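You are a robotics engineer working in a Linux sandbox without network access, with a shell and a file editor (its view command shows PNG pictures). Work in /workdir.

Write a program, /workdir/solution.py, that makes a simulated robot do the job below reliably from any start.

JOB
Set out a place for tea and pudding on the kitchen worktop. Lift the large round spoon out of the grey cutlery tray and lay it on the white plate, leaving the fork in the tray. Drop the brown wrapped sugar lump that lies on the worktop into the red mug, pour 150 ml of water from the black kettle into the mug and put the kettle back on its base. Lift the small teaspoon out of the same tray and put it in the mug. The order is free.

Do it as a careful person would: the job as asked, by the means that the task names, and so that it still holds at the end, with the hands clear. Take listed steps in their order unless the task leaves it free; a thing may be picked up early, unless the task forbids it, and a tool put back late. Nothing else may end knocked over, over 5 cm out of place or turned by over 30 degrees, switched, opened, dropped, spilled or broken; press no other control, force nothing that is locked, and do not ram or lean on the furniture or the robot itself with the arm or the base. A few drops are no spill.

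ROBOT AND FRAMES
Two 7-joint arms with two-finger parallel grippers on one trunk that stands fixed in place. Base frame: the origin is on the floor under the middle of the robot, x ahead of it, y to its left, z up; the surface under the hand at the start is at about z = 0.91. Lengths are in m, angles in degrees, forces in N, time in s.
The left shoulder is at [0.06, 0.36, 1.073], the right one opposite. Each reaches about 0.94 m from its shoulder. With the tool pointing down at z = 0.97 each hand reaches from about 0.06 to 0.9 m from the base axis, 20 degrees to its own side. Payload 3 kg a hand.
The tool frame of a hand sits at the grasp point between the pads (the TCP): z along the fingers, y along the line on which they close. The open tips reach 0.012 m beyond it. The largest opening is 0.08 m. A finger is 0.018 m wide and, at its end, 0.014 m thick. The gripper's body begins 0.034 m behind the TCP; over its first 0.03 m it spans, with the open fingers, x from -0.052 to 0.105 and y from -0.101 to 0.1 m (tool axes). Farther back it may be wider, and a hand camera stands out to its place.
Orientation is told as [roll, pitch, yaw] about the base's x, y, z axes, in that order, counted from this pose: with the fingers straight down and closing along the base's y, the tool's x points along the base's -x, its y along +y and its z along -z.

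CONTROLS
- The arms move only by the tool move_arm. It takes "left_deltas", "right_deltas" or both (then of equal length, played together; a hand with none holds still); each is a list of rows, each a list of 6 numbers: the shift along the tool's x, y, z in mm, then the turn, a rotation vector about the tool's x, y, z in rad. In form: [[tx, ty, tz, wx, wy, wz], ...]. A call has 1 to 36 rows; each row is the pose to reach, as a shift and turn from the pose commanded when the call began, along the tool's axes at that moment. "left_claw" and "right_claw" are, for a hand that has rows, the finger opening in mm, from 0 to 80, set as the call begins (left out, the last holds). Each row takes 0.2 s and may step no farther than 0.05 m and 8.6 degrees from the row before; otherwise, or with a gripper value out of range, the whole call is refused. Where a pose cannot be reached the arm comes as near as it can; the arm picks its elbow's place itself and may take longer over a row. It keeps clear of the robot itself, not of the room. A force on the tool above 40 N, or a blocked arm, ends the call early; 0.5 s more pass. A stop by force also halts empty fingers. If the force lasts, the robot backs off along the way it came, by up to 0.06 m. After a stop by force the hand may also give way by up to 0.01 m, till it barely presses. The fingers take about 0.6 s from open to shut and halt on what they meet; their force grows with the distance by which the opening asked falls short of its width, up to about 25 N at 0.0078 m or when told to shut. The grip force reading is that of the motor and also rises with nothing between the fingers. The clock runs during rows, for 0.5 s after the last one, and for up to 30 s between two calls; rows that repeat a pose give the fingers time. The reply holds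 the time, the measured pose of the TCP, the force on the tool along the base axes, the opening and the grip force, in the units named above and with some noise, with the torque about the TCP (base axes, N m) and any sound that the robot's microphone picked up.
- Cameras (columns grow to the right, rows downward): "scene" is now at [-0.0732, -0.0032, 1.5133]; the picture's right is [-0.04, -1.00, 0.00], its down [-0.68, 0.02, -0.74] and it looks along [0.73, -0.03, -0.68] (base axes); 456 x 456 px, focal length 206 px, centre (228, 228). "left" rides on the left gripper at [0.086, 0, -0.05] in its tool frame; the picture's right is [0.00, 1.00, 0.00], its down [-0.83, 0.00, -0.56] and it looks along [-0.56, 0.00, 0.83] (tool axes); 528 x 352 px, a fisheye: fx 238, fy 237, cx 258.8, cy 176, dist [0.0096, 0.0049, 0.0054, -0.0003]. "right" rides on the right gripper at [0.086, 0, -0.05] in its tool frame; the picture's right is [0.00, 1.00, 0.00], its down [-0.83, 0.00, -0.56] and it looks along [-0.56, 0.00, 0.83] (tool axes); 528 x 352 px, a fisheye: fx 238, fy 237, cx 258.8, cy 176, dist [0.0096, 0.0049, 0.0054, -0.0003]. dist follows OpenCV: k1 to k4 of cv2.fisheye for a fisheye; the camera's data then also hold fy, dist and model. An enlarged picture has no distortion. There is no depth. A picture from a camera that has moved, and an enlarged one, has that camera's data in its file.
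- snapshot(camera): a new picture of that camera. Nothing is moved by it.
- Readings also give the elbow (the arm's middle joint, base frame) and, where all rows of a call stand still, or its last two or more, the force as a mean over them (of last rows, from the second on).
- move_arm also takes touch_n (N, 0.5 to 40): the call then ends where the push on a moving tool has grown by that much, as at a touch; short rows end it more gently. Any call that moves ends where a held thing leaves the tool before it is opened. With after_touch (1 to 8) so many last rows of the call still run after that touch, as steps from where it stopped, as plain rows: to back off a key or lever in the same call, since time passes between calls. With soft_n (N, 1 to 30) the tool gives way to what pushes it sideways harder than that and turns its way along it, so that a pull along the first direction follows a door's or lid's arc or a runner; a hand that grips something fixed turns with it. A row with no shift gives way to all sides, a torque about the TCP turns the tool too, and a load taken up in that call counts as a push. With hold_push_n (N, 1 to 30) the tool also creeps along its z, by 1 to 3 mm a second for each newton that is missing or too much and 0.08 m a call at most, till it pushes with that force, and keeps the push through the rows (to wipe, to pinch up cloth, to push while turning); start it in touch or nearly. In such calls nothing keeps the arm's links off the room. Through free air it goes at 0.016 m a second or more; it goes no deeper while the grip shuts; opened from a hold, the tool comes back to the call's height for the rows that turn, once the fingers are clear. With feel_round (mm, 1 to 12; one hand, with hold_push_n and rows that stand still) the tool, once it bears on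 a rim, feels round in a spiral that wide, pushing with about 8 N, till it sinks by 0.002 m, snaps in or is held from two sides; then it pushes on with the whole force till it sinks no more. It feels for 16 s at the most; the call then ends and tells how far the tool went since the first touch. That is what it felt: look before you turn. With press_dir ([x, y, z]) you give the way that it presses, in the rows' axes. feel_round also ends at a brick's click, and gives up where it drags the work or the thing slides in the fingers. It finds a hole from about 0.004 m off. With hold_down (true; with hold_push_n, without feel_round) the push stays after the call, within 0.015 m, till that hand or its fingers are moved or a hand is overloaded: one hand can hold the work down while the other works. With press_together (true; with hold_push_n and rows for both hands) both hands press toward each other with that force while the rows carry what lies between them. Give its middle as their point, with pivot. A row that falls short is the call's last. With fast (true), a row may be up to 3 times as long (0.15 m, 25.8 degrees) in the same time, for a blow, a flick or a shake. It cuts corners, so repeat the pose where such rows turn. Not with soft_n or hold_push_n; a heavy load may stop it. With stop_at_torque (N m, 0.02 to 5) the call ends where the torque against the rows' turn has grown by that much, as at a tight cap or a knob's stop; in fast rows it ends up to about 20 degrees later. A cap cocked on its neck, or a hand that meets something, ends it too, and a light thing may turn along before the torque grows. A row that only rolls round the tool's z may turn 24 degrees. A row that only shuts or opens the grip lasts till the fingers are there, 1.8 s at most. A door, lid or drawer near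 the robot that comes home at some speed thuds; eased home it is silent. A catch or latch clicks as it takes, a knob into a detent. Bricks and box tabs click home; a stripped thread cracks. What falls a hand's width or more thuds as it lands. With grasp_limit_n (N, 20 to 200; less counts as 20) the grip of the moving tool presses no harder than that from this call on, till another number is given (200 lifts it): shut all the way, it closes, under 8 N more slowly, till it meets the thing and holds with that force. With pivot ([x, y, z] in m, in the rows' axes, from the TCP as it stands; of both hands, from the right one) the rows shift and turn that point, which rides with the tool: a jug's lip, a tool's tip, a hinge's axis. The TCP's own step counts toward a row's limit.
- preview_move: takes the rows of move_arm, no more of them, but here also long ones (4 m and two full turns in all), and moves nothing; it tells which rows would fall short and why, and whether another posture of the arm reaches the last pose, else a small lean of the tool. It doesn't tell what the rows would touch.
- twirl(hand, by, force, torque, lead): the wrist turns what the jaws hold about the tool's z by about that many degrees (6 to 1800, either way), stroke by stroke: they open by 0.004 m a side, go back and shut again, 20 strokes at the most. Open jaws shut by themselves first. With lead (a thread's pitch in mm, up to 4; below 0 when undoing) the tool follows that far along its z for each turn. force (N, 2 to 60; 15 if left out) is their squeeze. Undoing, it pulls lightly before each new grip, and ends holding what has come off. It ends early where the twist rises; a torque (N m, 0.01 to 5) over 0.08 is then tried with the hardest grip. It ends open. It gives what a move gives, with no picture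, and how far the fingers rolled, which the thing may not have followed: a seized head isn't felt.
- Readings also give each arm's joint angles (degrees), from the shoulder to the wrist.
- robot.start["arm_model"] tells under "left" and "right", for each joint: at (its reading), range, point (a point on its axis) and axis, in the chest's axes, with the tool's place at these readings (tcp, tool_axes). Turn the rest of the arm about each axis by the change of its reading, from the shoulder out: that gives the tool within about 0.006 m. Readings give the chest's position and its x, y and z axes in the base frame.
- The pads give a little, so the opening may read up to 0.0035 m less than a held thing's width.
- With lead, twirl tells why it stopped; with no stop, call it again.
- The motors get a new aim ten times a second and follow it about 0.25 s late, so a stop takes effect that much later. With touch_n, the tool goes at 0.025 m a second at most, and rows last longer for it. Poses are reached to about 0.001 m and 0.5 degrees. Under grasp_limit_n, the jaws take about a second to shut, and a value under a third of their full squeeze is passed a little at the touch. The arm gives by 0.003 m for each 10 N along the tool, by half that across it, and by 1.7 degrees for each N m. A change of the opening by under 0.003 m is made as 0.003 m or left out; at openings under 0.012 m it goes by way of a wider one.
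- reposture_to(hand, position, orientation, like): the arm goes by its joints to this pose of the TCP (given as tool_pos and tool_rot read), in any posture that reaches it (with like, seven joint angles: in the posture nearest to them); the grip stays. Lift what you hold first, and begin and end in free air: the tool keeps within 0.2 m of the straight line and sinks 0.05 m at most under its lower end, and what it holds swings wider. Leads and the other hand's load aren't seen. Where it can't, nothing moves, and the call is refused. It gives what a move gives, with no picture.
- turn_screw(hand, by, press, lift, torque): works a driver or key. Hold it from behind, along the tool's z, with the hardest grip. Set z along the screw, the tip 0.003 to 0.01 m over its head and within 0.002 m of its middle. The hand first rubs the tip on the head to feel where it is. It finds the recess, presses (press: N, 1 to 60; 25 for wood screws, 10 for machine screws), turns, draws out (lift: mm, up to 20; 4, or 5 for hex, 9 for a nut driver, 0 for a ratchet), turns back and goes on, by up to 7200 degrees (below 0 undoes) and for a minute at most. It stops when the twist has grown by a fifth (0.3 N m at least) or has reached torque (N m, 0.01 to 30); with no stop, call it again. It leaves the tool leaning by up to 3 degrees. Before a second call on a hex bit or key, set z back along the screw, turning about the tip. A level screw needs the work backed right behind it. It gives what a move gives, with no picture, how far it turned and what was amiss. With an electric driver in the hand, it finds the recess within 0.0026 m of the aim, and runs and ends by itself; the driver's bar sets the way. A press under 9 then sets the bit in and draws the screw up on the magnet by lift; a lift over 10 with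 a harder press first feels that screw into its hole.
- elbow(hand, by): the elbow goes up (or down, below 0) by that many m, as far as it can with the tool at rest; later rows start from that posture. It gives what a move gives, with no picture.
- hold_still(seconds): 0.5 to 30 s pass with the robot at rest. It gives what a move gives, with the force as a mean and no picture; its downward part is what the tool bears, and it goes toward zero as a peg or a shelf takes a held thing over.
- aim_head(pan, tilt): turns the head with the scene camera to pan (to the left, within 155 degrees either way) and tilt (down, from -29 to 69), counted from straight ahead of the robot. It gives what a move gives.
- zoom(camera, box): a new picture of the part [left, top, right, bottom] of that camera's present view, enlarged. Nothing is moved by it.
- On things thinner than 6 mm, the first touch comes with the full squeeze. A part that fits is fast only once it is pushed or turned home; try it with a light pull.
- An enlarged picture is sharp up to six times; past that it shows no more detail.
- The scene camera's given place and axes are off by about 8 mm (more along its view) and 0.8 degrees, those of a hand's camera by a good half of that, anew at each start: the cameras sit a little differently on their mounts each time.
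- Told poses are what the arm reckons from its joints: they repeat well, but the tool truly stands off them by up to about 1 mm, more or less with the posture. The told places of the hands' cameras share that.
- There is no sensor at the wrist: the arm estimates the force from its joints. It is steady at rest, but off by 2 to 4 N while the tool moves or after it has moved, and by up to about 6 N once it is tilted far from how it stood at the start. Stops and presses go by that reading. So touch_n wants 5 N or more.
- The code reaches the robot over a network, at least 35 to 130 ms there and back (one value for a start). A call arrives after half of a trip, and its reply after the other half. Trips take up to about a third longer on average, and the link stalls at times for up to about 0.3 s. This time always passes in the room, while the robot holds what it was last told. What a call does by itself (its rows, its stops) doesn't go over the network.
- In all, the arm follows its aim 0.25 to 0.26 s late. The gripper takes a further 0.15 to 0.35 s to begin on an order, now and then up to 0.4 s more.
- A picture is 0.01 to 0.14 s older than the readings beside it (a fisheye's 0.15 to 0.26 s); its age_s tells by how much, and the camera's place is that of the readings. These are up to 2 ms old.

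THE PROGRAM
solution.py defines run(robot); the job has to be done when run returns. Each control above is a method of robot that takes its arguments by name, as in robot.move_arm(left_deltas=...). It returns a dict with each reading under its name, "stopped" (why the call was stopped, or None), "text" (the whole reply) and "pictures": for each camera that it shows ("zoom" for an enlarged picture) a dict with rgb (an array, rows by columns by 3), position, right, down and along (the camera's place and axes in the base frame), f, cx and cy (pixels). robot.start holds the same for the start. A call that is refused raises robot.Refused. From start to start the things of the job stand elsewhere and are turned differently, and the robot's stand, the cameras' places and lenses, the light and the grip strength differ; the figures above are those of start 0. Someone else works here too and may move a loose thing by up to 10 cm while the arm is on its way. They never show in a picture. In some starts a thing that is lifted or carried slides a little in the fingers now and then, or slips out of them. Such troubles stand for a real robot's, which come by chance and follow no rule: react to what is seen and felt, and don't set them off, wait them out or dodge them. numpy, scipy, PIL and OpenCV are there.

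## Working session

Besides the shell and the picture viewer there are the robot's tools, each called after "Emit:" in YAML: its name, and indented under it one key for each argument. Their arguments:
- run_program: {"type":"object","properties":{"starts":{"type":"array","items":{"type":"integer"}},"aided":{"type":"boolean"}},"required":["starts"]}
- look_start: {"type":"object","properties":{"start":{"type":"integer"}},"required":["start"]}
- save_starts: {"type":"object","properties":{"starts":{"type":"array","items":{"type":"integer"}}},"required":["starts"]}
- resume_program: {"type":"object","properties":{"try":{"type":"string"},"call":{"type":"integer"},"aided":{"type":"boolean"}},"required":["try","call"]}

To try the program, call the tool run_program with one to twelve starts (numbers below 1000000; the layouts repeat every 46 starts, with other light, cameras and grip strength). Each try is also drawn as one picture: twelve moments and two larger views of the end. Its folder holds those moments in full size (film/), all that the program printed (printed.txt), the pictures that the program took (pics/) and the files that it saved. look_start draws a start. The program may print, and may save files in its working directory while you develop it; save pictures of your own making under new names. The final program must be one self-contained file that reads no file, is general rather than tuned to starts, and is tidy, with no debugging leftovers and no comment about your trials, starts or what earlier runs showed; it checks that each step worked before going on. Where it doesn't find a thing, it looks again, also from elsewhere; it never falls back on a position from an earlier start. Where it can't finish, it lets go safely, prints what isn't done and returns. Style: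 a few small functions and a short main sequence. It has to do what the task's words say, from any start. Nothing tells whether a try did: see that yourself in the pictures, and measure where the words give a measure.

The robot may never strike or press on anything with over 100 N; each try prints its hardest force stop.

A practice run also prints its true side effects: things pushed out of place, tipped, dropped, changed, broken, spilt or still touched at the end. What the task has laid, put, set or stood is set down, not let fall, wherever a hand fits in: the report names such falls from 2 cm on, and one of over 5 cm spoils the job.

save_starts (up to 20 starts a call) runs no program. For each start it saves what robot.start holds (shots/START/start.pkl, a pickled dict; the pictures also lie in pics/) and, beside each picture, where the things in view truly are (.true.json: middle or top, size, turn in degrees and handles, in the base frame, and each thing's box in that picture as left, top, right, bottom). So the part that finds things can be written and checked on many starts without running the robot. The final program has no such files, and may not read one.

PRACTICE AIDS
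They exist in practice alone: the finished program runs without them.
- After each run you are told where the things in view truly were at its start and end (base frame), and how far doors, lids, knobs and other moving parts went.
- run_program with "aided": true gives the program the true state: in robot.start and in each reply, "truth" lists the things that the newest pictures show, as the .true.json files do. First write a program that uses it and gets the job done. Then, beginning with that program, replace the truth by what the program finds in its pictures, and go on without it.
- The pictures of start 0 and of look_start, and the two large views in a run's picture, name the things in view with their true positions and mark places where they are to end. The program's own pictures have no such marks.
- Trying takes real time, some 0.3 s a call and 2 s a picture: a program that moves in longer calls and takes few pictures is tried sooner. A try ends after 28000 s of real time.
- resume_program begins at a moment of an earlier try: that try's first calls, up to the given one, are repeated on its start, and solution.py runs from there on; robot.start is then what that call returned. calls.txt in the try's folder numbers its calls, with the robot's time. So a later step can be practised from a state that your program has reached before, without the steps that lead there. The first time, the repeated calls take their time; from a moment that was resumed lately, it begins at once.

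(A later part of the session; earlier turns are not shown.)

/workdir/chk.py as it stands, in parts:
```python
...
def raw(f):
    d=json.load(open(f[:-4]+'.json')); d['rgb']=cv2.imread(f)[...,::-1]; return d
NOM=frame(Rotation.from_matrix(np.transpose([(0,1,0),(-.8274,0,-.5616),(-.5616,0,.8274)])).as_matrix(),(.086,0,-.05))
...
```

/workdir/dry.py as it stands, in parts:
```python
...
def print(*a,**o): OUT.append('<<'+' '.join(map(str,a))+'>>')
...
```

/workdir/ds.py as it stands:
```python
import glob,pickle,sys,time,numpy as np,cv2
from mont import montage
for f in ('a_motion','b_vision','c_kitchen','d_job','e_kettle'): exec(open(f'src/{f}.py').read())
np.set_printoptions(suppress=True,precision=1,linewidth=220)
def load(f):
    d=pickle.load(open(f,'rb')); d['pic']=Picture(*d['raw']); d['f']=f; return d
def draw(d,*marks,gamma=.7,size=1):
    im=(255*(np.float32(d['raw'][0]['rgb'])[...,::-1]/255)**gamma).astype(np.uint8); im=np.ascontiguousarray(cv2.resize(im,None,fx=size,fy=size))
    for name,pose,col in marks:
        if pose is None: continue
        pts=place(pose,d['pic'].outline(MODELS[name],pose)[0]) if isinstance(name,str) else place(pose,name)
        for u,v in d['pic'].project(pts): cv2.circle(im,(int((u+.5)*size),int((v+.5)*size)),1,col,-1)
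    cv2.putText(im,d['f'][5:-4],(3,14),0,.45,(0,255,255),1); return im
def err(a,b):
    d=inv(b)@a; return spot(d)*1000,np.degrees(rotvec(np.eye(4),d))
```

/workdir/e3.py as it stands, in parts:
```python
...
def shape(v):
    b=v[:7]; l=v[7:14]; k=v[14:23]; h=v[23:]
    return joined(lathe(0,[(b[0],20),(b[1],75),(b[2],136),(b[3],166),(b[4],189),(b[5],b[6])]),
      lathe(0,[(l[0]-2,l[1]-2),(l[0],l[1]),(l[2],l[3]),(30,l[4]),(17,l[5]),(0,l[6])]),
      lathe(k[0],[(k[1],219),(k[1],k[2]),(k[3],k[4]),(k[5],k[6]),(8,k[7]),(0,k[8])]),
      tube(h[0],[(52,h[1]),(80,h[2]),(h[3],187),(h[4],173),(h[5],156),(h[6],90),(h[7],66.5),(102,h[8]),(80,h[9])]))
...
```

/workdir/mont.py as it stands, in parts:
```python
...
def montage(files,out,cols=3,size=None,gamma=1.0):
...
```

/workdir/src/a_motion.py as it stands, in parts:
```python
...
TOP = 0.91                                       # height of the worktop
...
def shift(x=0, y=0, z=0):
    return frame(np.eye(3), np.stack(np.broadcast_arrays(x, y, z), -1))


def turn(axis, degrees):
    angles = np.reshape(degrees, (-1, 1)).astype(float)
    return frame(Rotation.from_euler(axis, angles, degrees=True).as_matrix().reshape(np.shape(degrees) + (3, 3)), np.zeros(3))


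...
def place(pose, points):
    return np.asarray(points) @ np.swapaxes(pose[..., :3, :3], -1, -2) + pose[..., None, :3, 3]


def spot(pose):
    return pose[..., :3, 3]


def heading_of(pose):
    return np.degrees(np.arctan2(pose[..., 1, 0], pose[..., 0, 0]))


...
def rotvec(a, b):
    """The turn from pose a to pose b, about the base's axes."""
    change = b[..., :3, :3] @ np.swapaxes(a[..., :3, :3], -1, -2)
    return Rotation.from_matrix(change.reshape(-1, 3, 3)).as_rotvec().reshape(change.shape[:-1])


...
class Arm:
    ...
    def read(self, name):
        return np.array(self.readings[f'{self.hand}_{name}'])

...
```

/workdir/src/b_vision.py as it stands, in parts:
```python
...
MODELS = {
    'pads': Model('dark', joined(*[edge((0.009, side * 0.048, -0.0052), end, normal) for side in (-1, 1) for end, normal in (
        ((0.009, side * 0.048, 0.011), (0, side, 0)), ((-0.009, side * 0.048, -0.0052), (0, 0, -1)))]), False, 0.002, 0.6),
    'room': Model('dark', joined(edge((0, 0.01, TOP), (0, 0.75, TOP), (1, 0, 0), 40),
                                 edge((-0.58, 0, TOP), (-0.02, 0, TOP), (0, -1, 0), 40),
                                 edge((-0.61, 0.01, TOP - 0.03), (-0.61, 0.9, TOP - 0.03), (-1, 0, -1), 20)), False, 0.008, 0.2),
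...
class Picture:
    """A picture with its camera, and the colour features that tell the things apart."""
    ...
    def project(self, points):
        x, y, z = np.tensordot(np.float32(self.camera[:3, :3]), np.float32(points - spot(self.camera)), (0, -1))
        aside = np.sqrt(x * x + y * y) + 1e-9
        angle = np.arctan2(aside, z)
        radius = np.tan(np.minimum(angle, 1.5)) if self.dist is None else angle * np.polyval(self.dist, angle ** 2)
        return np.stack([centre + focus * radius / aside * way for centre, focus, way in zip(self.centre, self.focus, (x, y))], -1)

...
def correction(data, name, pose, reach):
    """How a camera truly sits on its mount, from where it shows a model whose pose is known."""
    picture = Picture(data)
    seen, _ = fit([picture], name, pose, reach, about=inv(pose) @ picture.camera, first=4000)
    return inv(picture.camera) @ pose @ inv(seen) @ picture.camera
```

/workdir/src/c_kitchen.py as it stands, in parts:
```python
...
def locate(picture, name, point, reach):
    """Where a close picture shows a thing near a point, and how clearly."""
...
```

Emit:
run_program:
  starts: [310,311,312,313,314,315,316,317,318,319,320,321]

```text
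start 310: the program ran to its end; ended at 742 s after 419 calls; force stops 0; side effects: none; picture: runs/057_start310/film.png
truly, at the start (base frame, m): spoon middle [0.6, 0.275, 0.917], turned 0.0 degrees; side plate middle [0.573, 0.067, 0.921], turned -4.0 degrees; wrapped sugar lump middle [0.485, -0.188, 0.916], turned 41.0 degrees; mug middle [0.633, -0.14, 0.956], turned -132.0 degrees; kettle middle [0.866, -0.014, 1.03], turned -78.0 degrees; teaspoon middle [0.6, 0.365, 0.917], turned 0.0 degrees; spoon tray middle [0.6, 0.33, 0.925], turned 90.0 degrees; fork middle [0.6, 0.415, 0.917], turned 0.0 degrees
truly, at the end (base frame, m): spoon middle [0.58, 0.08, 0.934], turned -98.0 degrees; side plate middle [0.573, 0.067, 0.921], turned -4.0 degrees; mug middle [0.628, -0.141, 0.956], turned -136.0 degrees; kettle middle [0.827, 0.014, 1.03], turned -180.0 degrees; kettle base top [0.86, 0.015, 0.927], turned 0.0 degrees; teaspoon middle [0.642, -0.145, 0.974], turned 81.0 degrees
truly, parts that move: plate cupboard door turns from 0 (shut) to 95 (open) degrees: 0 at the start, 0 to 0 on the way, 0 at the end; kettle switch turns from 0 (shut) to 14 (open) degrees: 0 at the start, 0 to 0 on the way, 0 at the end; kettle lid turns from 0 (shut) to 82 (open) degrees: -0 at the start, -0 to -0 on the way, -0 at the end; cutlery drawer slides from 0 (shut) to 420 (open) mm: 0 at the start, 0 to 0 on the way, 0 at the end; portion drawer slides from 0 (shut) to 420 (open) mm: 0 at the start, 0 to 0 on the way, 0 at the end; tap lever turns from 0 (shut) to 28 (open) degrees: -0 at the start, -0 to -0 on the way, -0 at the end; fridge door turns from 0 (shut) to 105 (open) degrees: 0 at the start, 0 to 0 on the way, 0 at the end; dishwasher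 door turns from 0 (shut) to 89 (open) degrees: 0 at the start, 0 to 0 on the way, 0 at the end
the fingers missed the sugar

start 311: the program ran to its end; ended at 719 s after 393 calls; force stops 0; side effects: none; picture: runs/057_start311/film.png
truly, at the start (base frame, m): spoon middle [0.6, 0.225, 0.917], turned 0.0 degrees; side plate middle [0.63, 0.039, 0.921], turned -15.0 degrees; wrapped sugar lump middle [0.701, -0.302, 0.916], turned 160.0 degrees; mug middle [0.601, -0.345, 0.956], turned -75.0 degrees; kettle middle [0.866, -0.064, 1.03], turned -78.0 degrees; teaspoon middle [0.6, 0.315, 0.917], turned 0.0 degrees; kettle lid middle [0.861, -0.039, 1.136], turned to -0.0 degrees (shut 0.0, open 82.0); spoon tray middle [0.6, 0.28, 0.925], turned 90.0 degrees; fork middle [0.6, 0.365, 0.917], turned 0.0 degrees
truly, at the end (base frame, m): spoon middle [0.623, 0.046, 0.934], turned -68.0 degrees; side plate middle [0.63, 0.039, 0.921], turned -15.0 degrees; mug middle [0.602, -0.338, 0.956], turned -69.0 degrees; kettle middle [0.831, -0.029, 1.03], turned 173.0 degrees; kettle base top [0.86, -0.035, 0.927], turned 0.0 degrees; teaspoon middle [0.588, -0.337, 0.975], turned 70.0 degrees; dishwasher power key middle [0.448, 0.493, 0.835], slid to -0.0 (shut 0.0, open 0.003)
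truly, parts that move: kettle lid turns from 0 (shut) to 82 (open) degrees: -0 at the start, -0 to -0 on the way, -0 at the end; dishwasher power key slides from 0 (shut) to 3 (open) mm: -0 at the start, -0 to -0 on the way, -0 at the end; drinks cupboard door turns from 0 (shut) to 105 (open) degrees: 0 at the start, 0 to 0 on the way, 0 at the end; kettle switch turns from 0 (shut) to 14 (open) degrees: 0 at the start, 0 to 0 on the way, 0 at the end; cutlery drawer slides from 0 (shut) to 420 (open) mm: 0 at the start, 0 to 0 on the way, 0 at the end; portion drawer slides from 0 (shut) to 420 (open) mm: 0 at the start, 0 to 0 on the way, 0 at the end; dishwasher start key slides from 0 (shut) to 3 (open) mm: -0 at the start, -0 to -0 on the way, -0 at the end; dishwasher rinse key slides from 0 (shut) to 3 (open) mm: -0 at the start, -0 to -0 on the way, -0 at the end
the sugar has been moved

start 312: the program ran to its end; ended at 726 s after 393 calls; force stops 0; side effects: none; picture: runs/057_start312/film.png
truly, at the start (base frame, m): spoon middle [0.55, -0.025, 0.917], turned 0.0 degrees; side plate middle [0.528, -0.247, 0.921], turned -3.0 degrees; wrapped sugar lump middle [0.507, -0.482, 0.916], turned 42.0 degrees; mug middle [0.565, -0.622, 0.956], turned -172.0 degrees; kettle middle [0.816, -0.314, 1.03], turned -78.0 degrees; teaspoon middle [0.55, 0.065, 0.917], turned 0.0 degrees; spoon tray middle [0.55, 0.03, 0.925], turned 90.0 degrees; fork middle [0.55, 0.115, 0.917], turned 0.0 degrees; kettle lid middle [0.811, -0.289, 1.136], turned to -0.0 degrees (shut 0.0, open 82.0)
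truly, at the end (base frame, m): spoon middle [0.521, -0.254, 0.934], turned 78.0 degrees; side plate middle [0.528, -0.247, 0.921], turned -3.0 degrees; mug middle [0.564, -0.611, 0.956], turned -174.0 degrees; kettle middle [0.781, -0.269, 1.03], turned 150.0 degrees; kettle base top [0.81, -0.285, 0.927], turned 0.0 degrees
truly, parts that move: kettle lid turns from 0 (shut) to 82 (open) degrees: -0 at the start, -0 to -0 on the way, -0 at the end; kettle switch turns from 0 (shut) to 14 (open) degrees: 0 at the start, 0 to 0 on the way, 0 at the end; cutlery drawer slides from 0 (shut) to 420 (open) mm: 0 at the start, 0 to 0 on the way, 0 at the end; portion drawer slides from 0 (shut) to 420 (open) mm: 0 at the start, 0 to 0 on the way, 0 at the end; dishwasher start key slides from 0 (shut) to 3 (open) mm: -0 at the start, -0 to -0 on the way, -0 at the end; dishwasher rinse key slides from 0 (shut) to 3 (open) mm: -0 at the start, -0 to -0 on the way, -0 at the end; dishwasher quick key slides from 0 (shut) to 3 (open) mm: -0 at the start, -0 to -0 on the way, -0 at the end; dishwasher eco key slides from 0 (shut) to 3 (open) mm: -0 at the start, -0 to -0 on the way, -0 at the end
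the teaspoon has been moved
stopped in row 11 (right hand): the held thing left the tool; the commanded pose is now the measured one
stopped in row 2 (right hand): the held thing left the tool; the commanded pose is now the measured one

start 313: the program ran to its end; ended at 658 s after 330 calls; force stops 0; side effects: none; picture: runs/057_start313/film.png
truly, at the start (base frame, m): spoon middle [0.6, 0.275, 0.917], turned 0.0 degrees; side plate middle [0.607, 0.091, 0.921], turned 88.0 degrees; wrapped sugar lump middle [0.49, -0.071, 0.916], turned -98.0 degrees; mug middle [0.618, -0.101, 0.956], turned -114.0 degrees; kettle middle [0.866, -0.014, 1.03], turned -78.0 degrees; teaspoon middle [0.6, 0.365, 0.917], turned 0.0 degrees; kettle lid middle [0.861, 0.011, 1.136], turned to -0.0 degrees (shut 0.0, open 82.0); spoon tray middle [0.6, 0.33, 0.925], turned 90.0 degrees; fork middle [0.6, 0.415, 0.917], turned 0.0 degrees; kettle switch middle [0.78, -0.057, 0.948], turned to 0.0 degrees (shut 0.0, open 14.0)
truly, at the end (base frame, m): spoon middle [0.601, 0.085, 0.934], turned 85.0 degrees; side plate middle [0.607, 0.091, 0.921], turned 88.0 degrees; mug middle [0.565, -0.176, 0.956], turned -106.0 degrees; kettle middle [0.834, 0.03, 1.03], turned 143.0 degrees; teaspoon middle [0.566, -0.166, 0.971], turned 70.0 degrees
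truly, parts that move: kettle lid turns from 0 (shut) to 82 (open) degrees: -0 at the start, -0 to -0 on the way, -0 at the end; kettle switch turns from 0 (shut) to 14 (open) degrees: 0 at the start, 0 to 0 on the way, 0 at the end; cutlery drawer slides from 0 (shut) to 420 (open) mm: 0 at the start, 0 to 0 on the way, 0 at the end; portion drawer slides from 0 (shut) to 420 (open) mm: 0 at the start, 0 to 0 on the way, 0 at the end; plate cupboard door turns from 0 (shut) to 95 (open) degrees: 0 at the start, 0 to 0 on the way, 0 at the end; tap lever turns from 0 (shut) to 28 (open) degrees: -0 at the start, -0 to -0 on the way, -0 at the end; pantry door turns from 0 (shut) to 105 (open) degrees: 0 at the start, 0 to 0 on the way, 0 at the end; dishwasher door turns from 0 (shut) to 89 (open) degrees: 0 at the start, 0 to 0 on the way, 0 at the end
the mug has been moved

start 314: the program ran to its end; ended at 697 s after 393 calls; force stops 0; side effects: none; picture: runs/057_start314/film.png
truly, at the start (base frame, m): spoon middle [0.55, 0.175, 0.917], turned 0.0 degrees; side plate middle [0.536, -0.021, 0.921], turned -97.0 degrees; wrapped sugar lump middle [0.585, -0.379, 0.916], turned -93.0 degrees; mug middle [0.607, -0.222, 0.956], turned 57.0 degrees; kettle middle [0.816, -0.114, 1.03], turned -78.0 degrees; teaspoon middle [0.55, 0.265, 0.917], turned 0.0 degrees; kettle lid middle [0.811, -0.089, 1.136], turned to -0.0 degrees (shut 0.0, open 82.0); spoon tray middle [0.55, 0.23, 0.925], turned 90.0 degrees
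truly, at the end (base frame, m): spoon middle [0.535, -0.01, 0.934], turned -98.0 degrees; side plate middle [0.536, -0.021, 0.921], turned -97.0 degrees; mug middle [0.603, -0.218, 0.956], turned 57.0 degrees; kettle middle [0.779, -0.072, 1.03], turned 159.0 degrees; teaspoon middle [0.583, -0.24, 0.979], turned 27.0 degrees
truly, parts that move: kettle lid turns from 0 (shut) to 82 (open) degrees: -0 at the start, -0 to -0 on the way, -0 at the end; kettle switch turns from 0 (shut) to 14 (open) degrees: 0 at the start, 0 to 0 on the way, 0 at the end; cutlery drawer slides from 0 (shut) to 420 (open) mm: 0 at the start, 0 to 0 on the way, 0 at the end; portion drawer slides from 0 (shut) to 420 (open) mm: 0 at the start, 0 to 0 on the way, 0 at the end; tap lever turns from 0 (shut) to 28 (open) degrees: -0 at the start, -0 to -0 on the way, -0 at the end; dishwasher power key slides from 0 (shut) to 3 (open) mm: -0 at the start, -0 to -0 on the way, -0 at the end; dishwasher eco key slides from 0 (shut) to 3 (open) mm: -0 at the start, -0 to -0 on the way, -0 at the end; dishwasher quick key slides from 0 (shut) to 3 (open) mm: -0 at the start, -0 to -0 on the way, -0 at the end
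the teaspoon has been moved

start 315: the program ran to its end; ended at 998 s after 546 calls; force stops 0; side effects: none; picture: runs/057_start315/film.png
truly, at the start (base frame, m): spoon middle [0.6, 0.225, 0.917], turned 0.0 degrees; side plate middle [0.557, 0.022, 0.921], turned 135.0 degrees; wrapped sugar lump middle [0.46, -0.263, 0.916], turned 3.0 degrees; mug middle [0.666, -0.187, 0.956], turned -153.0 degrees; kettle middle [0.866, -0.064, 1.03], turned -78.0 degrees; teaspoon middle [0.6, 0.315, 0.917], turned 0.0 degrees; kettle lid middle [0.861, -0.039, 1.136], turned to -0.0 degrees (shut 0.0, open 82.0); kettle switch middle [0.78, -0.107, 0.948], turned to 0.0 degrees (shut 0.0, open 14.0); spoon tray middle [0.6, 0.28, 0.925], turned 90.0 degrees
truly, at the end (base frame, m): spoon middle [0.548, 0.014, 0.934], turned 68.0 degrees; side plate middle [0.557, 0.022, 0.921], turned 135.0 degrees; mug middle [0.669, -0.183, 0.956], turned -158.0 degrees; kettle middle [0.835, -0.018, 1.03], turned 149.0 degrees; teaspoon middle [0.682, -0.168, 0.971], turned -53.0 degrees
truly, parts that move: kettle lid turns from 0 (shut) to 82 (open) degrees: -0 at the start, -0 to -0 on the way, -0 at the end; kettle switch turns from 0 (shut) to 14 (open) degrees: 0 at the start, 0 to 0 on the way, 0 at the end; drinks cupboard door turns from 0 (shut) to 105 (open) degrees: 0 at the start, 0 to 0 on the way, 0 at the end; cutlery drawer slides from 0 (shut) to 420 (open) mm: 0 at the start, 0 to 0 on the way, 0 at the end; portion drawer slides from 0 (shut) to 420 (open) mm: 0 at the start, 0 to 0 on the way, 0 at the end; dishwasher rinse key slides from 0 (shut) to 3 (open) mm: -0 at the start, -0 to -0 on the way, -0 at the end;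 plate cupboard door turns from 0 (shut) to 95 (open) degrees: 0 at the start, 0 to 0 on the way, 0 at the end; dishwasher power key slides from 0 (shut) to 3 (open) mm: -0 at the start, -0 to -0 on the way, -0 at the end
the teaspoon has been moved
the teaspoon has been moved
the teaspoon has been moved
the fingers missed the teaspoon
the fingers missed the teaspoon
the fingers missed the teaspoon

start 316: the program ran to its end; ended at 755 s after 490 calls; force stops 0; side effects: none; picture: runs/057_start316/film.png
truly, at the start (base frame, m): spoon middle [0.45, 0.175, 0.917], turned 0.0 degrees; side plate middle [0.41, -0.01, 0.921], turned 0.0 degrees; wrapped sugar lump middle [0.511, -0.313, 0.916], turned 165.0 degrees; mug middle [0.5, -0.19, 0.956], turned 52.0 degrees; kettle middle [0.716, -0.114, 1.03], turned -78.0 degrees; teaspoon middle [0.45, 0.265, 0.917], turned 0.0 degrees; kettle lid middle [0.711, -0.089, 1.136], turned to -0.0 degrees (shut 0.0, open 82.0); spoon tray middle [0.45, 0.23, 0.925], turned 90.0 degrees; fork middle [0.45, 0.315, 0.917], turned 0.0 degrees; kettle switch middle [0.63, -0.157, 0.948], turned to 0.0 degrees (shut 0.0, open 14.0); kettle base middle [0.71, -0.085, 0.921], turned -78.0 degrees
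truly, at the end (base frame, m): spoon middle [0.407, 0.002, 0.934], turned -108.0 degrees; side plate middle [0.41, -0.01, 0.921], turned 0.0 degrees; mug middle [0.5, -0.19, 0.956], turned 52.0 degrees; kettle middle [0.716, -0.114, 1.03], turned -78.0 degrees; kettle base top [0.71, -0.085, 0.927], turned 0.0 degrees; teaspoon middle [0.479, -0.21, 0.971], turned 12.0 degrees; tap lever middle [0.673, 0.576, 1.064], turned to -0.0 degrees (shut 0.0, open 28.0); kettle lid middle [0.711, -0.089, 1.136], turned to -0.0 degrees (shut 0.0, open 82.0); kettle switch middle [0.63, -0.157, 0.948], turned to 0.0 degrees (shut 0.0, open 14.0); dish cloth middle [0.658, 0.655, 0.997], its own corners [[0.683, 0.62, 0.944], [0.648, 0.706, 0.957], [0.629, 0.701, 0.958], [0.661, 0.614, 0.945]], 20% lying open
truly, parts that move: kettle lid turns from 0 (shut) to 82 (open) degrees: -0 at the start, -0 to -0 on the way, -0 at the end; kettle switch turns from 0 (shut) to 14 (open) degrees: 0 at the start, 0 to 0 on the way, 0 at the end; tap lever turns from 0 (shut) to 28 (open) degrees: -0 at the start, -0 to -0 on the way, -0 at the end; cutlery drawer slides from 0 (shut) to 420 (open) mm: 0 at the start, 0 to 0 on the way, 0 at the end; portion drawer slides from 0 (shut) to 420 (open) mm: 0 at the start, 0 to 0 on the way, 0 at the end; dishwasher door turns from 0 (shut) to 89 (open) degrees: 0 at the start, 0 to 0 on the way, 0 at the end
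the mug is nowhere to be seen
the mug is nowhere to be seen
the mug is nowhere to be seen
the mug is nowhere to be seen
the mug is nowhere to be seen
the mug is nowhere to be seen
the mug is nowhere to be seen
the mug is nowhere to be seen
not done: pour water
the mug is nowhere to be seen
the sugar is nowhere to be seen
the right arm has no room to go on

start 317: the program ran to its end; ended at 806 s after 437 calls; force stops 0; side effects: none; picture: runs/057_start317/film.png
truly, at the start (base frame, m): spoon middle [0.6, 0.275, 0.917], turned 0.0 degrees; side plate middle [0.56, 0.09, 0.921], turned 0.0 degrees; wrapped sugar lump middle [0.469, -0.207, 0.916], turned -96.0 degrees; mug middle [0.651, -0.112, 0.956], turned -36.0 degrees; kettle middle [0.866, -0.014, 1.03], turned -78.0 degrees; teaspoon middle [0.6, 0.365, 0.917], turned 0.0 degrees; spoon tray middle [0.6, 0.33, 0.925], turned 90.0 degrees; fork middle [0.6, 0.415, 0.917], turned 0.0 degrees
truly, at the end (base frame, m): spoon middle [0.552, 0.084, 0.934], turned 71.0 degrees; side plate middle [0.56, 0.09, 0.921], turned 0.0 degrees; mug middle [0.595, -0.144, 0.956], turned -47.0 degrees; kettle middle [0.831, 0.022, 1.03], turned 172.0 degrees; teaspoon middle [0.58, -0.146, 0.974], turned 86.0 degrees; dishwasher power key middle [0.448, 0.543, 0.835], slid to -0.0 (shut 0.0, open 0.003); dishwasher eco key middle [0.448, 0.5, 0.835], slid to -0.0 (shut 0.0, open 0.003); dishwasher quick key middle [0.448, 0.462, 0.835], slid to -0.0 (shut 0.0, open 0.003); dishwasher rinse key middle [0.448, 0.424, 0.835], slid to -0.0 (shut 0.0, open 0.003)
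truly, parts that move: dishwasher power key slides from 0 (shut) to 3 (open) mm: -0 at the start, -0 to -0 on the way, -0 at the end; dishwasher eco key slides from 0 (shut) to 3 (open) mm: -0 at the start, -0 to -0 on the way, -0 at the end; dishwasher quick key slides from 0 (shut) to 3 (open) mm: -0 at the start, -0 to -0 on the way, -0 at the end; dishwasher rinse key slides from 0 (shut) to 3 (open) mm: -0 at the start, -0 to -0 on the way, -0 at the end; drinks cupboard door turns from 0 (shut) to 105 (open) degrees: 0 at the start, 0 to 0 on the way, 0 at the end; plate cupboard door turns from 0 (shut) to 95 (open) degrees: 0 at the start, 0 to 0 on the way, 0 at the end; kettle switch turns from 0 (shut) to 14 (open) degrees: 0 at the start, 0 to 0 on the way, 0 at the end; cutlery drawer slides from 0 (shut) to 420 (open) mm: 0 at the start, 0 to 0 on the way, 0 at the end
stopped in row 6 (left hand): the held thing left the tool; the commanded pose is now the measured one
the fingers missed the teaspoon

start 318: the program ran to its end; ended at 656 s after 355 calls; force stops 0; side effects: none; picture: runs/057_start318/film.png
truly, at the start (base frame, m): spoon middle [0.45, 0.075, 0.917], turned 0.0 degrees; side plate middle [0.452, -0.156, 0.921], turned 146.0 degrees; wrapped sugar lump middle [0.606, -0.397, 0.916], turned -161.0 degrees; mug middle [0.42, -0.514, 0.956], turned -168.0 degrees; kettle middle [0.716, -0.214, 1.03], turned -78.0 degrees; teaspoon middle [0.45, 0.165, 0.917], turned 0.0 degrees; kettle lid middle [0.711, -0.189, 1.136], turned to -0.0 degrees (shut 0.0, open 82.0); kettle switch middle [0.63, -0.257, 0.948], turned to 0.0 degrees (shut 0.0, open 14.0); spoon tray middle [0.45, 0.13, 0.925], turned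 90.0 degrees
truly, at the end (base frame, m): spoon middle [0.455, -0.153, 0.935], turned -110.0 degrees; side plate middle [0.452, -0.156, 0.921], turned 146.0 degrees; mug middle [0.416, -0.504, 0.956], turned -170.0 degrees; kettle middle [0.678, -0.177, 1.03], turned 164.0 degrees; teaspoon middle [0.426, -0.502, 0.97], turned 5.0 degrees; kettle lid middle [0.703, -0.184, 1.136], turned to -0.0 degrees (shut 0.0, open 82.0); tap lever middle [0.673, 0.476, 1.064], turned to -0.0 degrees (shut 0.0, open 28.0); dish cloth middle [0.658, 0.555, 0.997], its own corners [[0.683, 0.52, 0.944], [0.648, 0.606, 0.957], [0.629, 0.601, 0.958], [0.661, 0.514, 0.945]], 20% lying open
truly, parts that move: kettle lid turns from 0 (shut) to 82 (open) degrees: -0 at the start, -0 to -0 on the way, -0 at the end; kettle switch turns from 0 (shut) to 14 (open) degrees: 0 at the start, 0 to 0 on the way, 0 at the end; tap lever turns from 0 (shut) to 28 (open) degrees: -0 at the start, -0 to -0 on the way, -0 at the end; cutlery drawer slides from 0 (shut) to 420 (open) mm: 0 at the start, 0 to 0 on the way, 0 at the end; portion drawer slides from 0 (shut) to 420 (open) mm: 0 at the start, 0 to 0 on the way, 0 at the end; dishwasher start key slides from 0 (shut) to 3 (open) mm: -0 at the start, -0 to -0 on the way, -0 at the end; dishwasher rinse key slides from 0 (shut) to 3 (open) mm: -0 at the start, -0 to -0 on the way, -0 at the end; dishwasher quick key slides from 0 (shut) to 3 (open) mm: -0 at the start, -0 to -0 on the way, -0 at the end

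start 319: the program ran to its end; ended at 688 s after 378 calls; force stops 0; side effects: none; picture: runs/057_start319/film.png
truly, at the start (base frame, m): spoon middle [0.6, 0.275, 0.917], turned 0.0 degrees; side plate middle [0.532, 0.058, 0.921], turned -169.0 degrees; wrapped sugar lump middle [0.532, -0.275, 0.916], turned -33.0 degrees; mug middle [0.646, -0.182, 0.956], turned 17.0 degrees; kettle middle [0.866, -0.014, 1.03], turned -78.0 degrees; teaspoon middle [0.6, 0.365, 0.917], turned 0.0 degrees; spoon tray middle [0.6, 0.33, 0.925], turned 90.0 degrees; fork middle [0.6, 0.415, 0.917], turned 0.0 degrees; kettle lid middle [0.861, 0.011, 1.136], turned to -0.0 degrees (shut 0.0, open 82.0)
truly, at the end (base frame, m): spoon middle [0.521, 0.051, 0.934], turned 67.0 degrees; side plate middle [0.532, 0.058, 0.921], turned -169.0 degrees; mug middle [0.643, -0.185, 0.956], turned 11.0 degrees; kettle middle [0.827, 0.016, 1.03], turned 178.0 degrees; kettle base top [0.86, 0.015, 0.927], turned 0.0 degrees; teaspoon middle [0.631, -0.199, 0.972], turned 90.0 degrees
truly, parts that move: kettle lid turns from 0 (shut) to 82 (open) degrees: -0 at the start, -0 to -0 on the way, -0 at the end; drinks cupboard door turns from 0 (shut) to 105 (open) degrees: 0 at the start, 0 to 0 on the way, 0 at the end; kettle switch turns from 0 (shut) to 14 (open) degrees: 0 at the start, 0 to 0 on the way, 0 at the end; cutlery drawer slides from 0 (shut) to 420 (open) mm: 0 at the start, 0 to 0 on the way, 0 at the end; portion drawer slides from 0 (shut) to 420 (open) mm: 0 at the start, 0 to 0 on the way, 0 at the end; plate cupboard door turns from 0 (shut) to 95 (open) degrees: 0 at the start, 0 to 0 on the way, 0 at the end; dishwasher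 power key slides from 0 (shut) to 3 (open) mm: -0 at the start, -0 to -0 on the way, -0 at the end; dishwasher eco key slides from 0 (shut) to 3 (open) mm: -0 at the start, -0 to -0 on the way, -0 at the end

start 320: the program ran to its end; ended at 739 s after 407 calls; force stops 0; side effects: none; picture: runs/057_start320/film.png
truly, at the start (base frame, m): spoon middle [0.6, 0.275, 0.917], turned 0.0 degrees; side plate middle [0.588, 0.06, 0.921], turned 4.0 degrees; wrapped sugar lump middle [0.726, -0.317, 0.916], turned 67.0 degrees; mug middle [0.641, -0.125, 0.956], turned 124.0 degrees; kettle middle [0.866, -0.014, 1.03], turned -78.0 degrees; teaspoon middle [0.6, 0.365, 0.917], turned 0.0 degrees; kettle lid middle [0.861, 0.011, 1.136], turned to -0.0 degrees (shut 0.0, open 82.0); spoon tray middle [0.6, 0.33, 0.925], turned 90.0 degrees; kettle switch middle [0.78, -0.057, 0.948], turned to 0.0 degrees (shut 0.0, open 14.0); fork middle [0.6, 0.415, 0.917], turned 0.0 degrees
truly, at the end (base frame, m): spoon middle [0.588, 0.075, 0.933], turned -98.0 degrees; side plate middle [0.588, 0.06, 0.921], turned 3.0 degrees; mug middle [0.567, -0.171, 0.956], turned 127.0 degrees; kettle middle [0.83, 0.016, 1.03], turned 180.0 degrees; teaspoon middle [0.577, -0.195, 0.971], turned 68.0 degrees
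truly, parts that move: kettle lid turns from 0 (shut) to 82 (open) degrees: -0 at the start, -0 to -0 on the way, -0 at the end; kettle switch turns from 0 (shut) to 14 (open) degrees: 0 at the start, 0 to 0 on the way, 0 at the end; drinks cupboard door turns from 0 (shut) to 105 (open) degrees: 0 at the start, 0 to 0 on the way, 0 at the end; plate cupboard door turns from 0 (shut) to 95 (open) degrees: 0 at the start, 0 to 0 on the way, 0 at the end; cutlery drawer slides from 0 (shut) to 420 (open) mm: 0 at the start, 0 to 0 on the way, 0 at the end; portion drawer slides from 0 (shut) to 420 (open) mm: 0 at the start, 0 to 0 on the way, 0 at the end; dishwasher start key slides from 0 (shut) to 3 (open) mm: -0 at the start, -0 to -0 on the way, -0 at the end; dishwasher rinse key slides from 0 (shut) to 3 (open) mm: -0 at the start, -0 to -0 on the way, -0 at the end
the mug has been moved

start 321: the program ran to its end; ended at 769 s after 366 calls; force stops 0; side effects: none; picture: runs/057_start321/film.png
truly, at the start (base frame, m): spoon middle [0.548, 0.442, 0.917], turned 45.0 degrees; side plate middle [0.69, 0.239, 0.921], turned 128.0 degrees; wrapped sugar lump middle [0.923, 0.122, 0.916], turned -83.0 degrees; mug middle [0.909, -0.014, 0.956], turned 111.0 degrees; kettle middle [0.94, 0.426, 1.03], turned -33.0 degrees; teaspoon middle [0.484, 0.505, 0.917], turned 45.0 degrees; spoon tray middle [0.509, 0.481, 0.925], turned 135.0 degrees; fork middle [0.449, 0.541, 0.917], turned 45.0 degrees
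truly, at the end (base frame, m): spoon middle [0.699, 0.223, 0.933], turned 121.0 degrees; side plate middle [0.69, 0.239, 0.921], turned 128.0 degrees; mug middle [0.896, -0.012, 0.956], turned 119.0 degrees; kettle middle [0.898, 0.415, 1.03], turned -118.0 degrees; kettle base top [0.915, 0.442, 0.927], turned 45.0 degrees; teaspoon middle [0.914, -0.028, 0.97], turned -177.0 degrees; fork middle [0.449, 0.541, 0.917], turned 45.0 degrees; spoon tray middle [0.509, 0.481, 0.925], turned 135.0 degrees; tap lever middle [0.423, 0.883, 1.064], turned to -0.0 degrees (shut 0.0, open 28.0)
truly, parts that move: tap lever turns from 0 (shut) to 28 (open) degrees: -0 at the start, -0 to -0 on the way, -0 at the end; cutlery drawer slides from 0 (shut) to 420 (open) mm: 0 at the start, 0 to 0 on the way, 0 at the end; kettle switch turns from 0 (shut) to 14 (open) degrees: 0 at the start, 0 to 0 on the way, 0 at the end; portion drawer slides from 0 (shut) to 420 (open) mm: 0 at the start, 0 to 0 on the way, 0 at the end; kettle lid turns from 0 (shut) to 82 (open) degrees: -0 at the start, -0 to 0.6 on the way, -0 at the end; dishwasher start key slides from 0 (shut) to 3 (open) mm: -0 at the start, -0 to -0 on the way, -0 at the end; dishwasher rinse key slides from 0 (shut) to 3 (open) mm: -0 at the start, -0 to -0 on the way, -0 at the end; dishwasher quick key slides from 0 (shut) to 3 (open) mm: -0 at the start, -0 to -0 on the way, -0 at the end
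```

```bash
cd /workdir; cat mine/dry13.txt | cut -c1-330; ls runs/057_start316/pics | grep png | head -40 | tr '\n' ' '; cat i5.py; cat mont.py
```

```text
goal [-0.515  0.038  0.91 ] off 0.017 45 mug:r1.01++ pour:l1.49 turn:l1.31 turn:l1.41 lift:l1.47 sugar:l0.95++ mug:l1.09++  {('take', 'mug', 14): 0.013, ('bring', 'mug', 14): 0.013} | yaw 4 legs 90 3648 worst 0.028 313s route 2 max 0.3
goal [-0.393  0.056  0.91 ] off 0.017 5 mug:r1.28+ pour:r1.46 turn:r1.13++ turn:r1.48 turn:r1.57 lift:r1.50 mug:r1.13++   | yaw -5 legs 95 3480 worst 0.019 268s route 4 max 0.6
goal [-0.357  0.094  0.91 ] off 0.006 8 pour:r1.53 turn:r1.20++ cut:stroke turn:r1.57 lift:r1.53   | yaw 2 legs 76 2810 worst 0.020 55s route 1 max 0.1
goal [-0.293  0.137  0.91 ] off 0.0 10 pour:r1.51 turn:r1.26 cut:stroke turn:r1.57 lift:r1.51   | yaw 4 legs 111 4188 worst 0.026 48s route 5 max 0.6
goal [-0.515  0.1    0.91 ] off 0.0 11 pour:r1.53 turn:r1.27 turn:r1.57 lift:r1.53   | yaw 8 legs 93 3554 worst 0.023 58s route 7 max 1.9
goal [-0.406  0.04   0.91 ] off 0.024 36 mug:r1.28+ pour:r1.53 turn:r1.18++ turn:r1.50 turn:r1.58 lift:r1.53 mug:r0.94++ carry_mug_on:r1.16+   | yaw -3 legs 92 3276 worst 0.014 97s route 2 max 0.1
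goal [-0.529  0.214  0.91 ] off 0.0 13 pour:r1.47 turn:r1.13++ turn:r1.36 lift:r1.46   | yaw -7 legs 83 2989 worst 0.033 69s route 2 max 0.3
goal [-0.466  0.096  0.91 ] off 0.0 23 pour:r1.54 turn:r1.30 turn:r1.56 lift:r1.52 sugar:r1.25   | yaw 6 legs 86 3412 worst 0.034 48s route 2 max 0.3
goal [-0.289  0.079  0.91 ] off 0.0 25 pour:r1.53 turn:r1.29 turn:l1.58 lift:r1.51   | yaw 3 legs 87 3383 worst 0.029 47s route 4 max 1.0
goal [-0.549  0.237  0.91 ] off 0.0 9 pour:r1.29 turn:r1.10++ turn:r1.56 lift:r1.40 sugar:r1.24   | yaw 3 legs 101 3466 worst 0.022 59s route 2 max 0.2
goal [-0.371  0.049  0.91 ] off 0.009 31 mug:r1.24 pour:r1.19++ turn:r1.11++ turn:r1.46 turn:r1.57 lift:r1.19++ carry_on:r1.24 teaspoon:r1.06++ carry_teaspoon_on:r1.15+ mug:r1.14++   | yaw 1 legs 139 4667 worst 0.021 140s route 5 max 0.4
000_left.png 000_right.png 000_scene.png 002_left.png 004_right.png 006_scene.png 013_scene.png 015_scene.png 016_zoom.png 021_right.png 025_right.png 029_right.png 032_right.png 036_right.png 039_right.png 044_right.png 053_scene.png 054_zoom.png 059_right.png 062_right.png 066_right.png 073_left.png 083_right.png 087_right.png 092_right.png 100_scene.png 101_zoom.png 105_right.png 109_right.png 112_right.png 116_right.png 119_right.png 123_right.png 126_right.png 134_scene.png 135_zoom.png 139_right.png 143_right.png 146_right.png 149_right.png from ds import *
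run=sys.argv[1]; ims=[]
for n in sys.argv[2].split(','):
    d=load(glob.glob(f'runs/{run}/d{int(n):03d}_*.pkl')[0]); im=draw(d,gamma=float(sys.argv[3]) if len(sys.argv)>3 else .6); s=min(528/im.shape[1],352/im.shape[0]); im=cv2.resize(im,None,fx=s,fy=s,interpolation=cv2.INTER_AREA)
    ims.append(np.pad(im,((0,352-im.shape[0]),(0,528-im.shape[1]),(0,0))))
c=3
while len(ims)%c: ims.append(0*ims[0])
cv2.imwrite('mine/i1.png',np.vstack([np.hstack(ims[i:i+c]) for i in range(0,len(ims),c)]))
import sys,cv2,numpy as np
def montage(files,out,cols=3,size=None,gamma=1.0):
    ims=[]
    for f in files:
        im=cv2.imread(f) if isinstance(f,str) else f
        if gamma!=1: im=(255*(im/255.)**gamma).astype(np.uint8)
        if size: s=size/max(im.shape[:2]); im=cv2.resize(im,None,fx=s,fy=s,interpolation=cv2.INTER_CUBIC if s>1 else cv2.INTER_AREA)
        if isinstance(f,str): cv2.putText(im,'/'.join([f.split('/')[-3][-9:],f.split('/')[-1]]) if f.count('/')>=2 else f,(3,14),0,0.45,(0,255,255),1)
        ims.append(im)
    H=max(i.shape[0] for i in ims);W=max(i.shape[1] for i in ims)
    rows=(len(ims)+cols-1)//cols
    g=np.zeros((rows*H,cols*W,3),np.uint8)
    for k,i in enumerate(ims): g[k//cols*H:k//cols*H+i.shape[0],k%cols*W:k%cols*W+i.shape[1]]=i
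    cv2.imwrite(out,g)
if __name__=='__main__':
    import argparse
    a=argparse.ArgumentParser(); a.add_argument('out'); a.add_argument('files',nargs='+'); a.add_argument('-c',type=int,default=3); a.add_argument('-s',type=int); a.add_argument('-g',type=float,default=1)
    a=a.parse_args(); montage(a.files,a.out,a.c,a.s,a.g)
```

View /workdir/runs/057_start316/film.png

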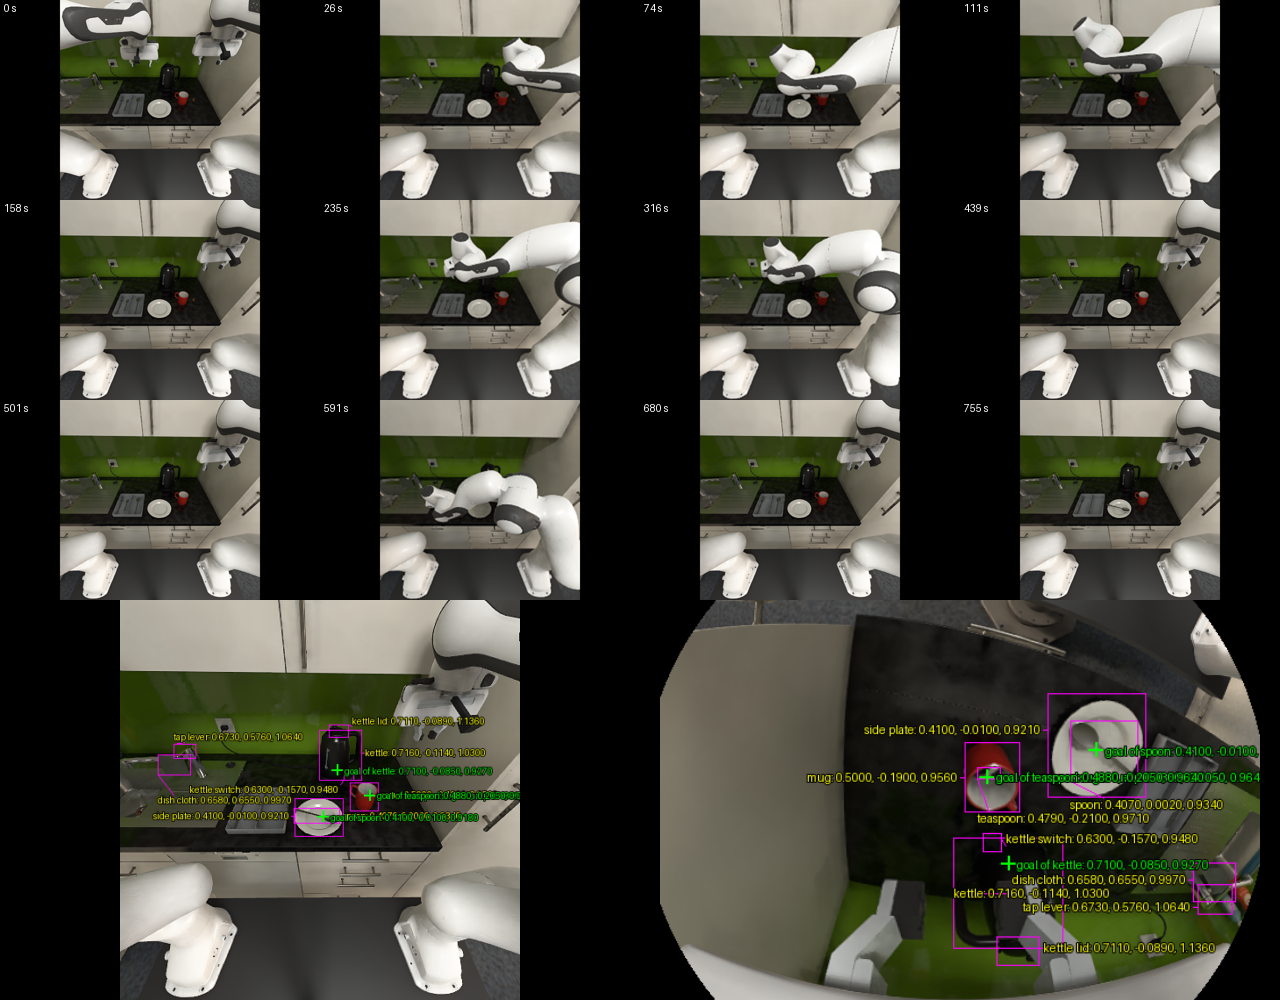

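```bash
cd /workdir && export OMP_NUM_THREADS=1 OPENBLAS_NUM_THREADS=1 && cat ds.py | head -40; cat > m1.py <<'EOF'
exec(open('chk.py').read().split('rows=[]')[0])
run='runs/057_start316'; C={}
for h in ('left','right'):
    d=raw(run+f'/pics/000_{h}.png'); C[h]=correction(d,'pads',Picture(d).camera@inv(NOM),(0.012,0.012,0.014,1.5)); print(h,spot(C[h])*1000,np.degrees(rotvec(np.eye(4),C[h])))
mug=shift(.5,-.19,TOP)@turn('z',52)@shift(-.0195); ims=[]
for f in sorted(glob.glob(run+'/pics/*_right.png'))[2:11]:
    p=Picture(raw(f),C['right']); pose,s=locate(p,'mug',spot(mug),.15); print(f,round(s,2),(spot(pose)-spot(mug))*1000,heading_of(pose))
    im=np.ascontiguousarray(np.uint8(255*(np.float32(raw(f)['rgb'])[...,::-1]/255)**.7))
    for u,v in p.project(place(mug,MODELS['mug'].shape[0][::3])): cv2.circle(im,(int(u),int(v)),0,(0,255,0),-1)
    ims.append(im)
import mont; mont.montage(ims,'mine/m1.png',3)
EOF
python3 m1.py
```

```text
import glob,pickle,sys,time,numpy as np,cv2
from mont import montage
for f in ('a_motion','b_vision','c_kitchen','d_job','e_kettle'): exec(open(f'src/{f}.py').read())
np.set_printoptions(suppress=True,precision=1,linewidth=220)
def load(f):
    d=pickle.load(open(f,'rb')); d['pic']=Picture(*d['raw']); d['f']=f; return d
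def draw(d,*marks,gamma=.7,size=1):
    im=(255*(np.float32(d['raw'][0]['rgb'])[...,::-1]/255)**gamma).astype(np.uint8); im=np.ascontiguousarray(cv2.resize(im,None,fx=size,fy=size))
    for name,pose,col in marks:
        if pose is None: continue
        pts=place(pose,d['pic'].outline(MODELS[name],pose)[0]) if isinstance(name,str) else place(pose,name)
        for u,v in d['pic'].project(pts): cv2.circle(im,(int((u+.5)*size),int((v+.5)*size)),1,col,-1)
    cv2.putText(im,d['f'][5:-4],(3,14),0,.45,(0,255,255),1); return im
def err(a,b):
    d=inv(b)@a; return spot(d)*1000,np.degrees(rotvec(np.eye(4),d))
left [-1.6 -3.4  4.1] [-0.   0.  -0.1]
right [-2.6  1.5 -0.6] [ 0.  -0.  -0.4]
runs/057_start316/pics/021_right.png 0.7 [-0.4  3.3  0. ] 52.07059074679289
runs/057_start316/pics/025_right.png 0.32 [-1.5  2.6  0. ] -133.64851455874586
runs/057_start316/pics/029_right.png 0.13 [-3.7  7.   0. ] 66.19674906433394
runs/057_start316/pics/032_right.png 0.22 [-7.  89.3  0. ] -58.42936050162869
runs/057_start316/pics/036_right.png 0.4 [-1.6  1.4  0. ] 38.208692223312006
runs/057_start316/pics/039_right.png 0.35 [0.2 2.1 0. ] 36.92819378028871
runs/057_start316/pics/044_right.png 0.2 [ 2.7 10.4  0. ] 102.80224014150491
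runs/057_start316/pics/059_right.png 0.7 [-0.4  3.3  0. ] 51.571538829828334
runs/057_start316/pics/062_right.png 0.32 [-0.6  4.3  0. ] -114.73570605728922
```

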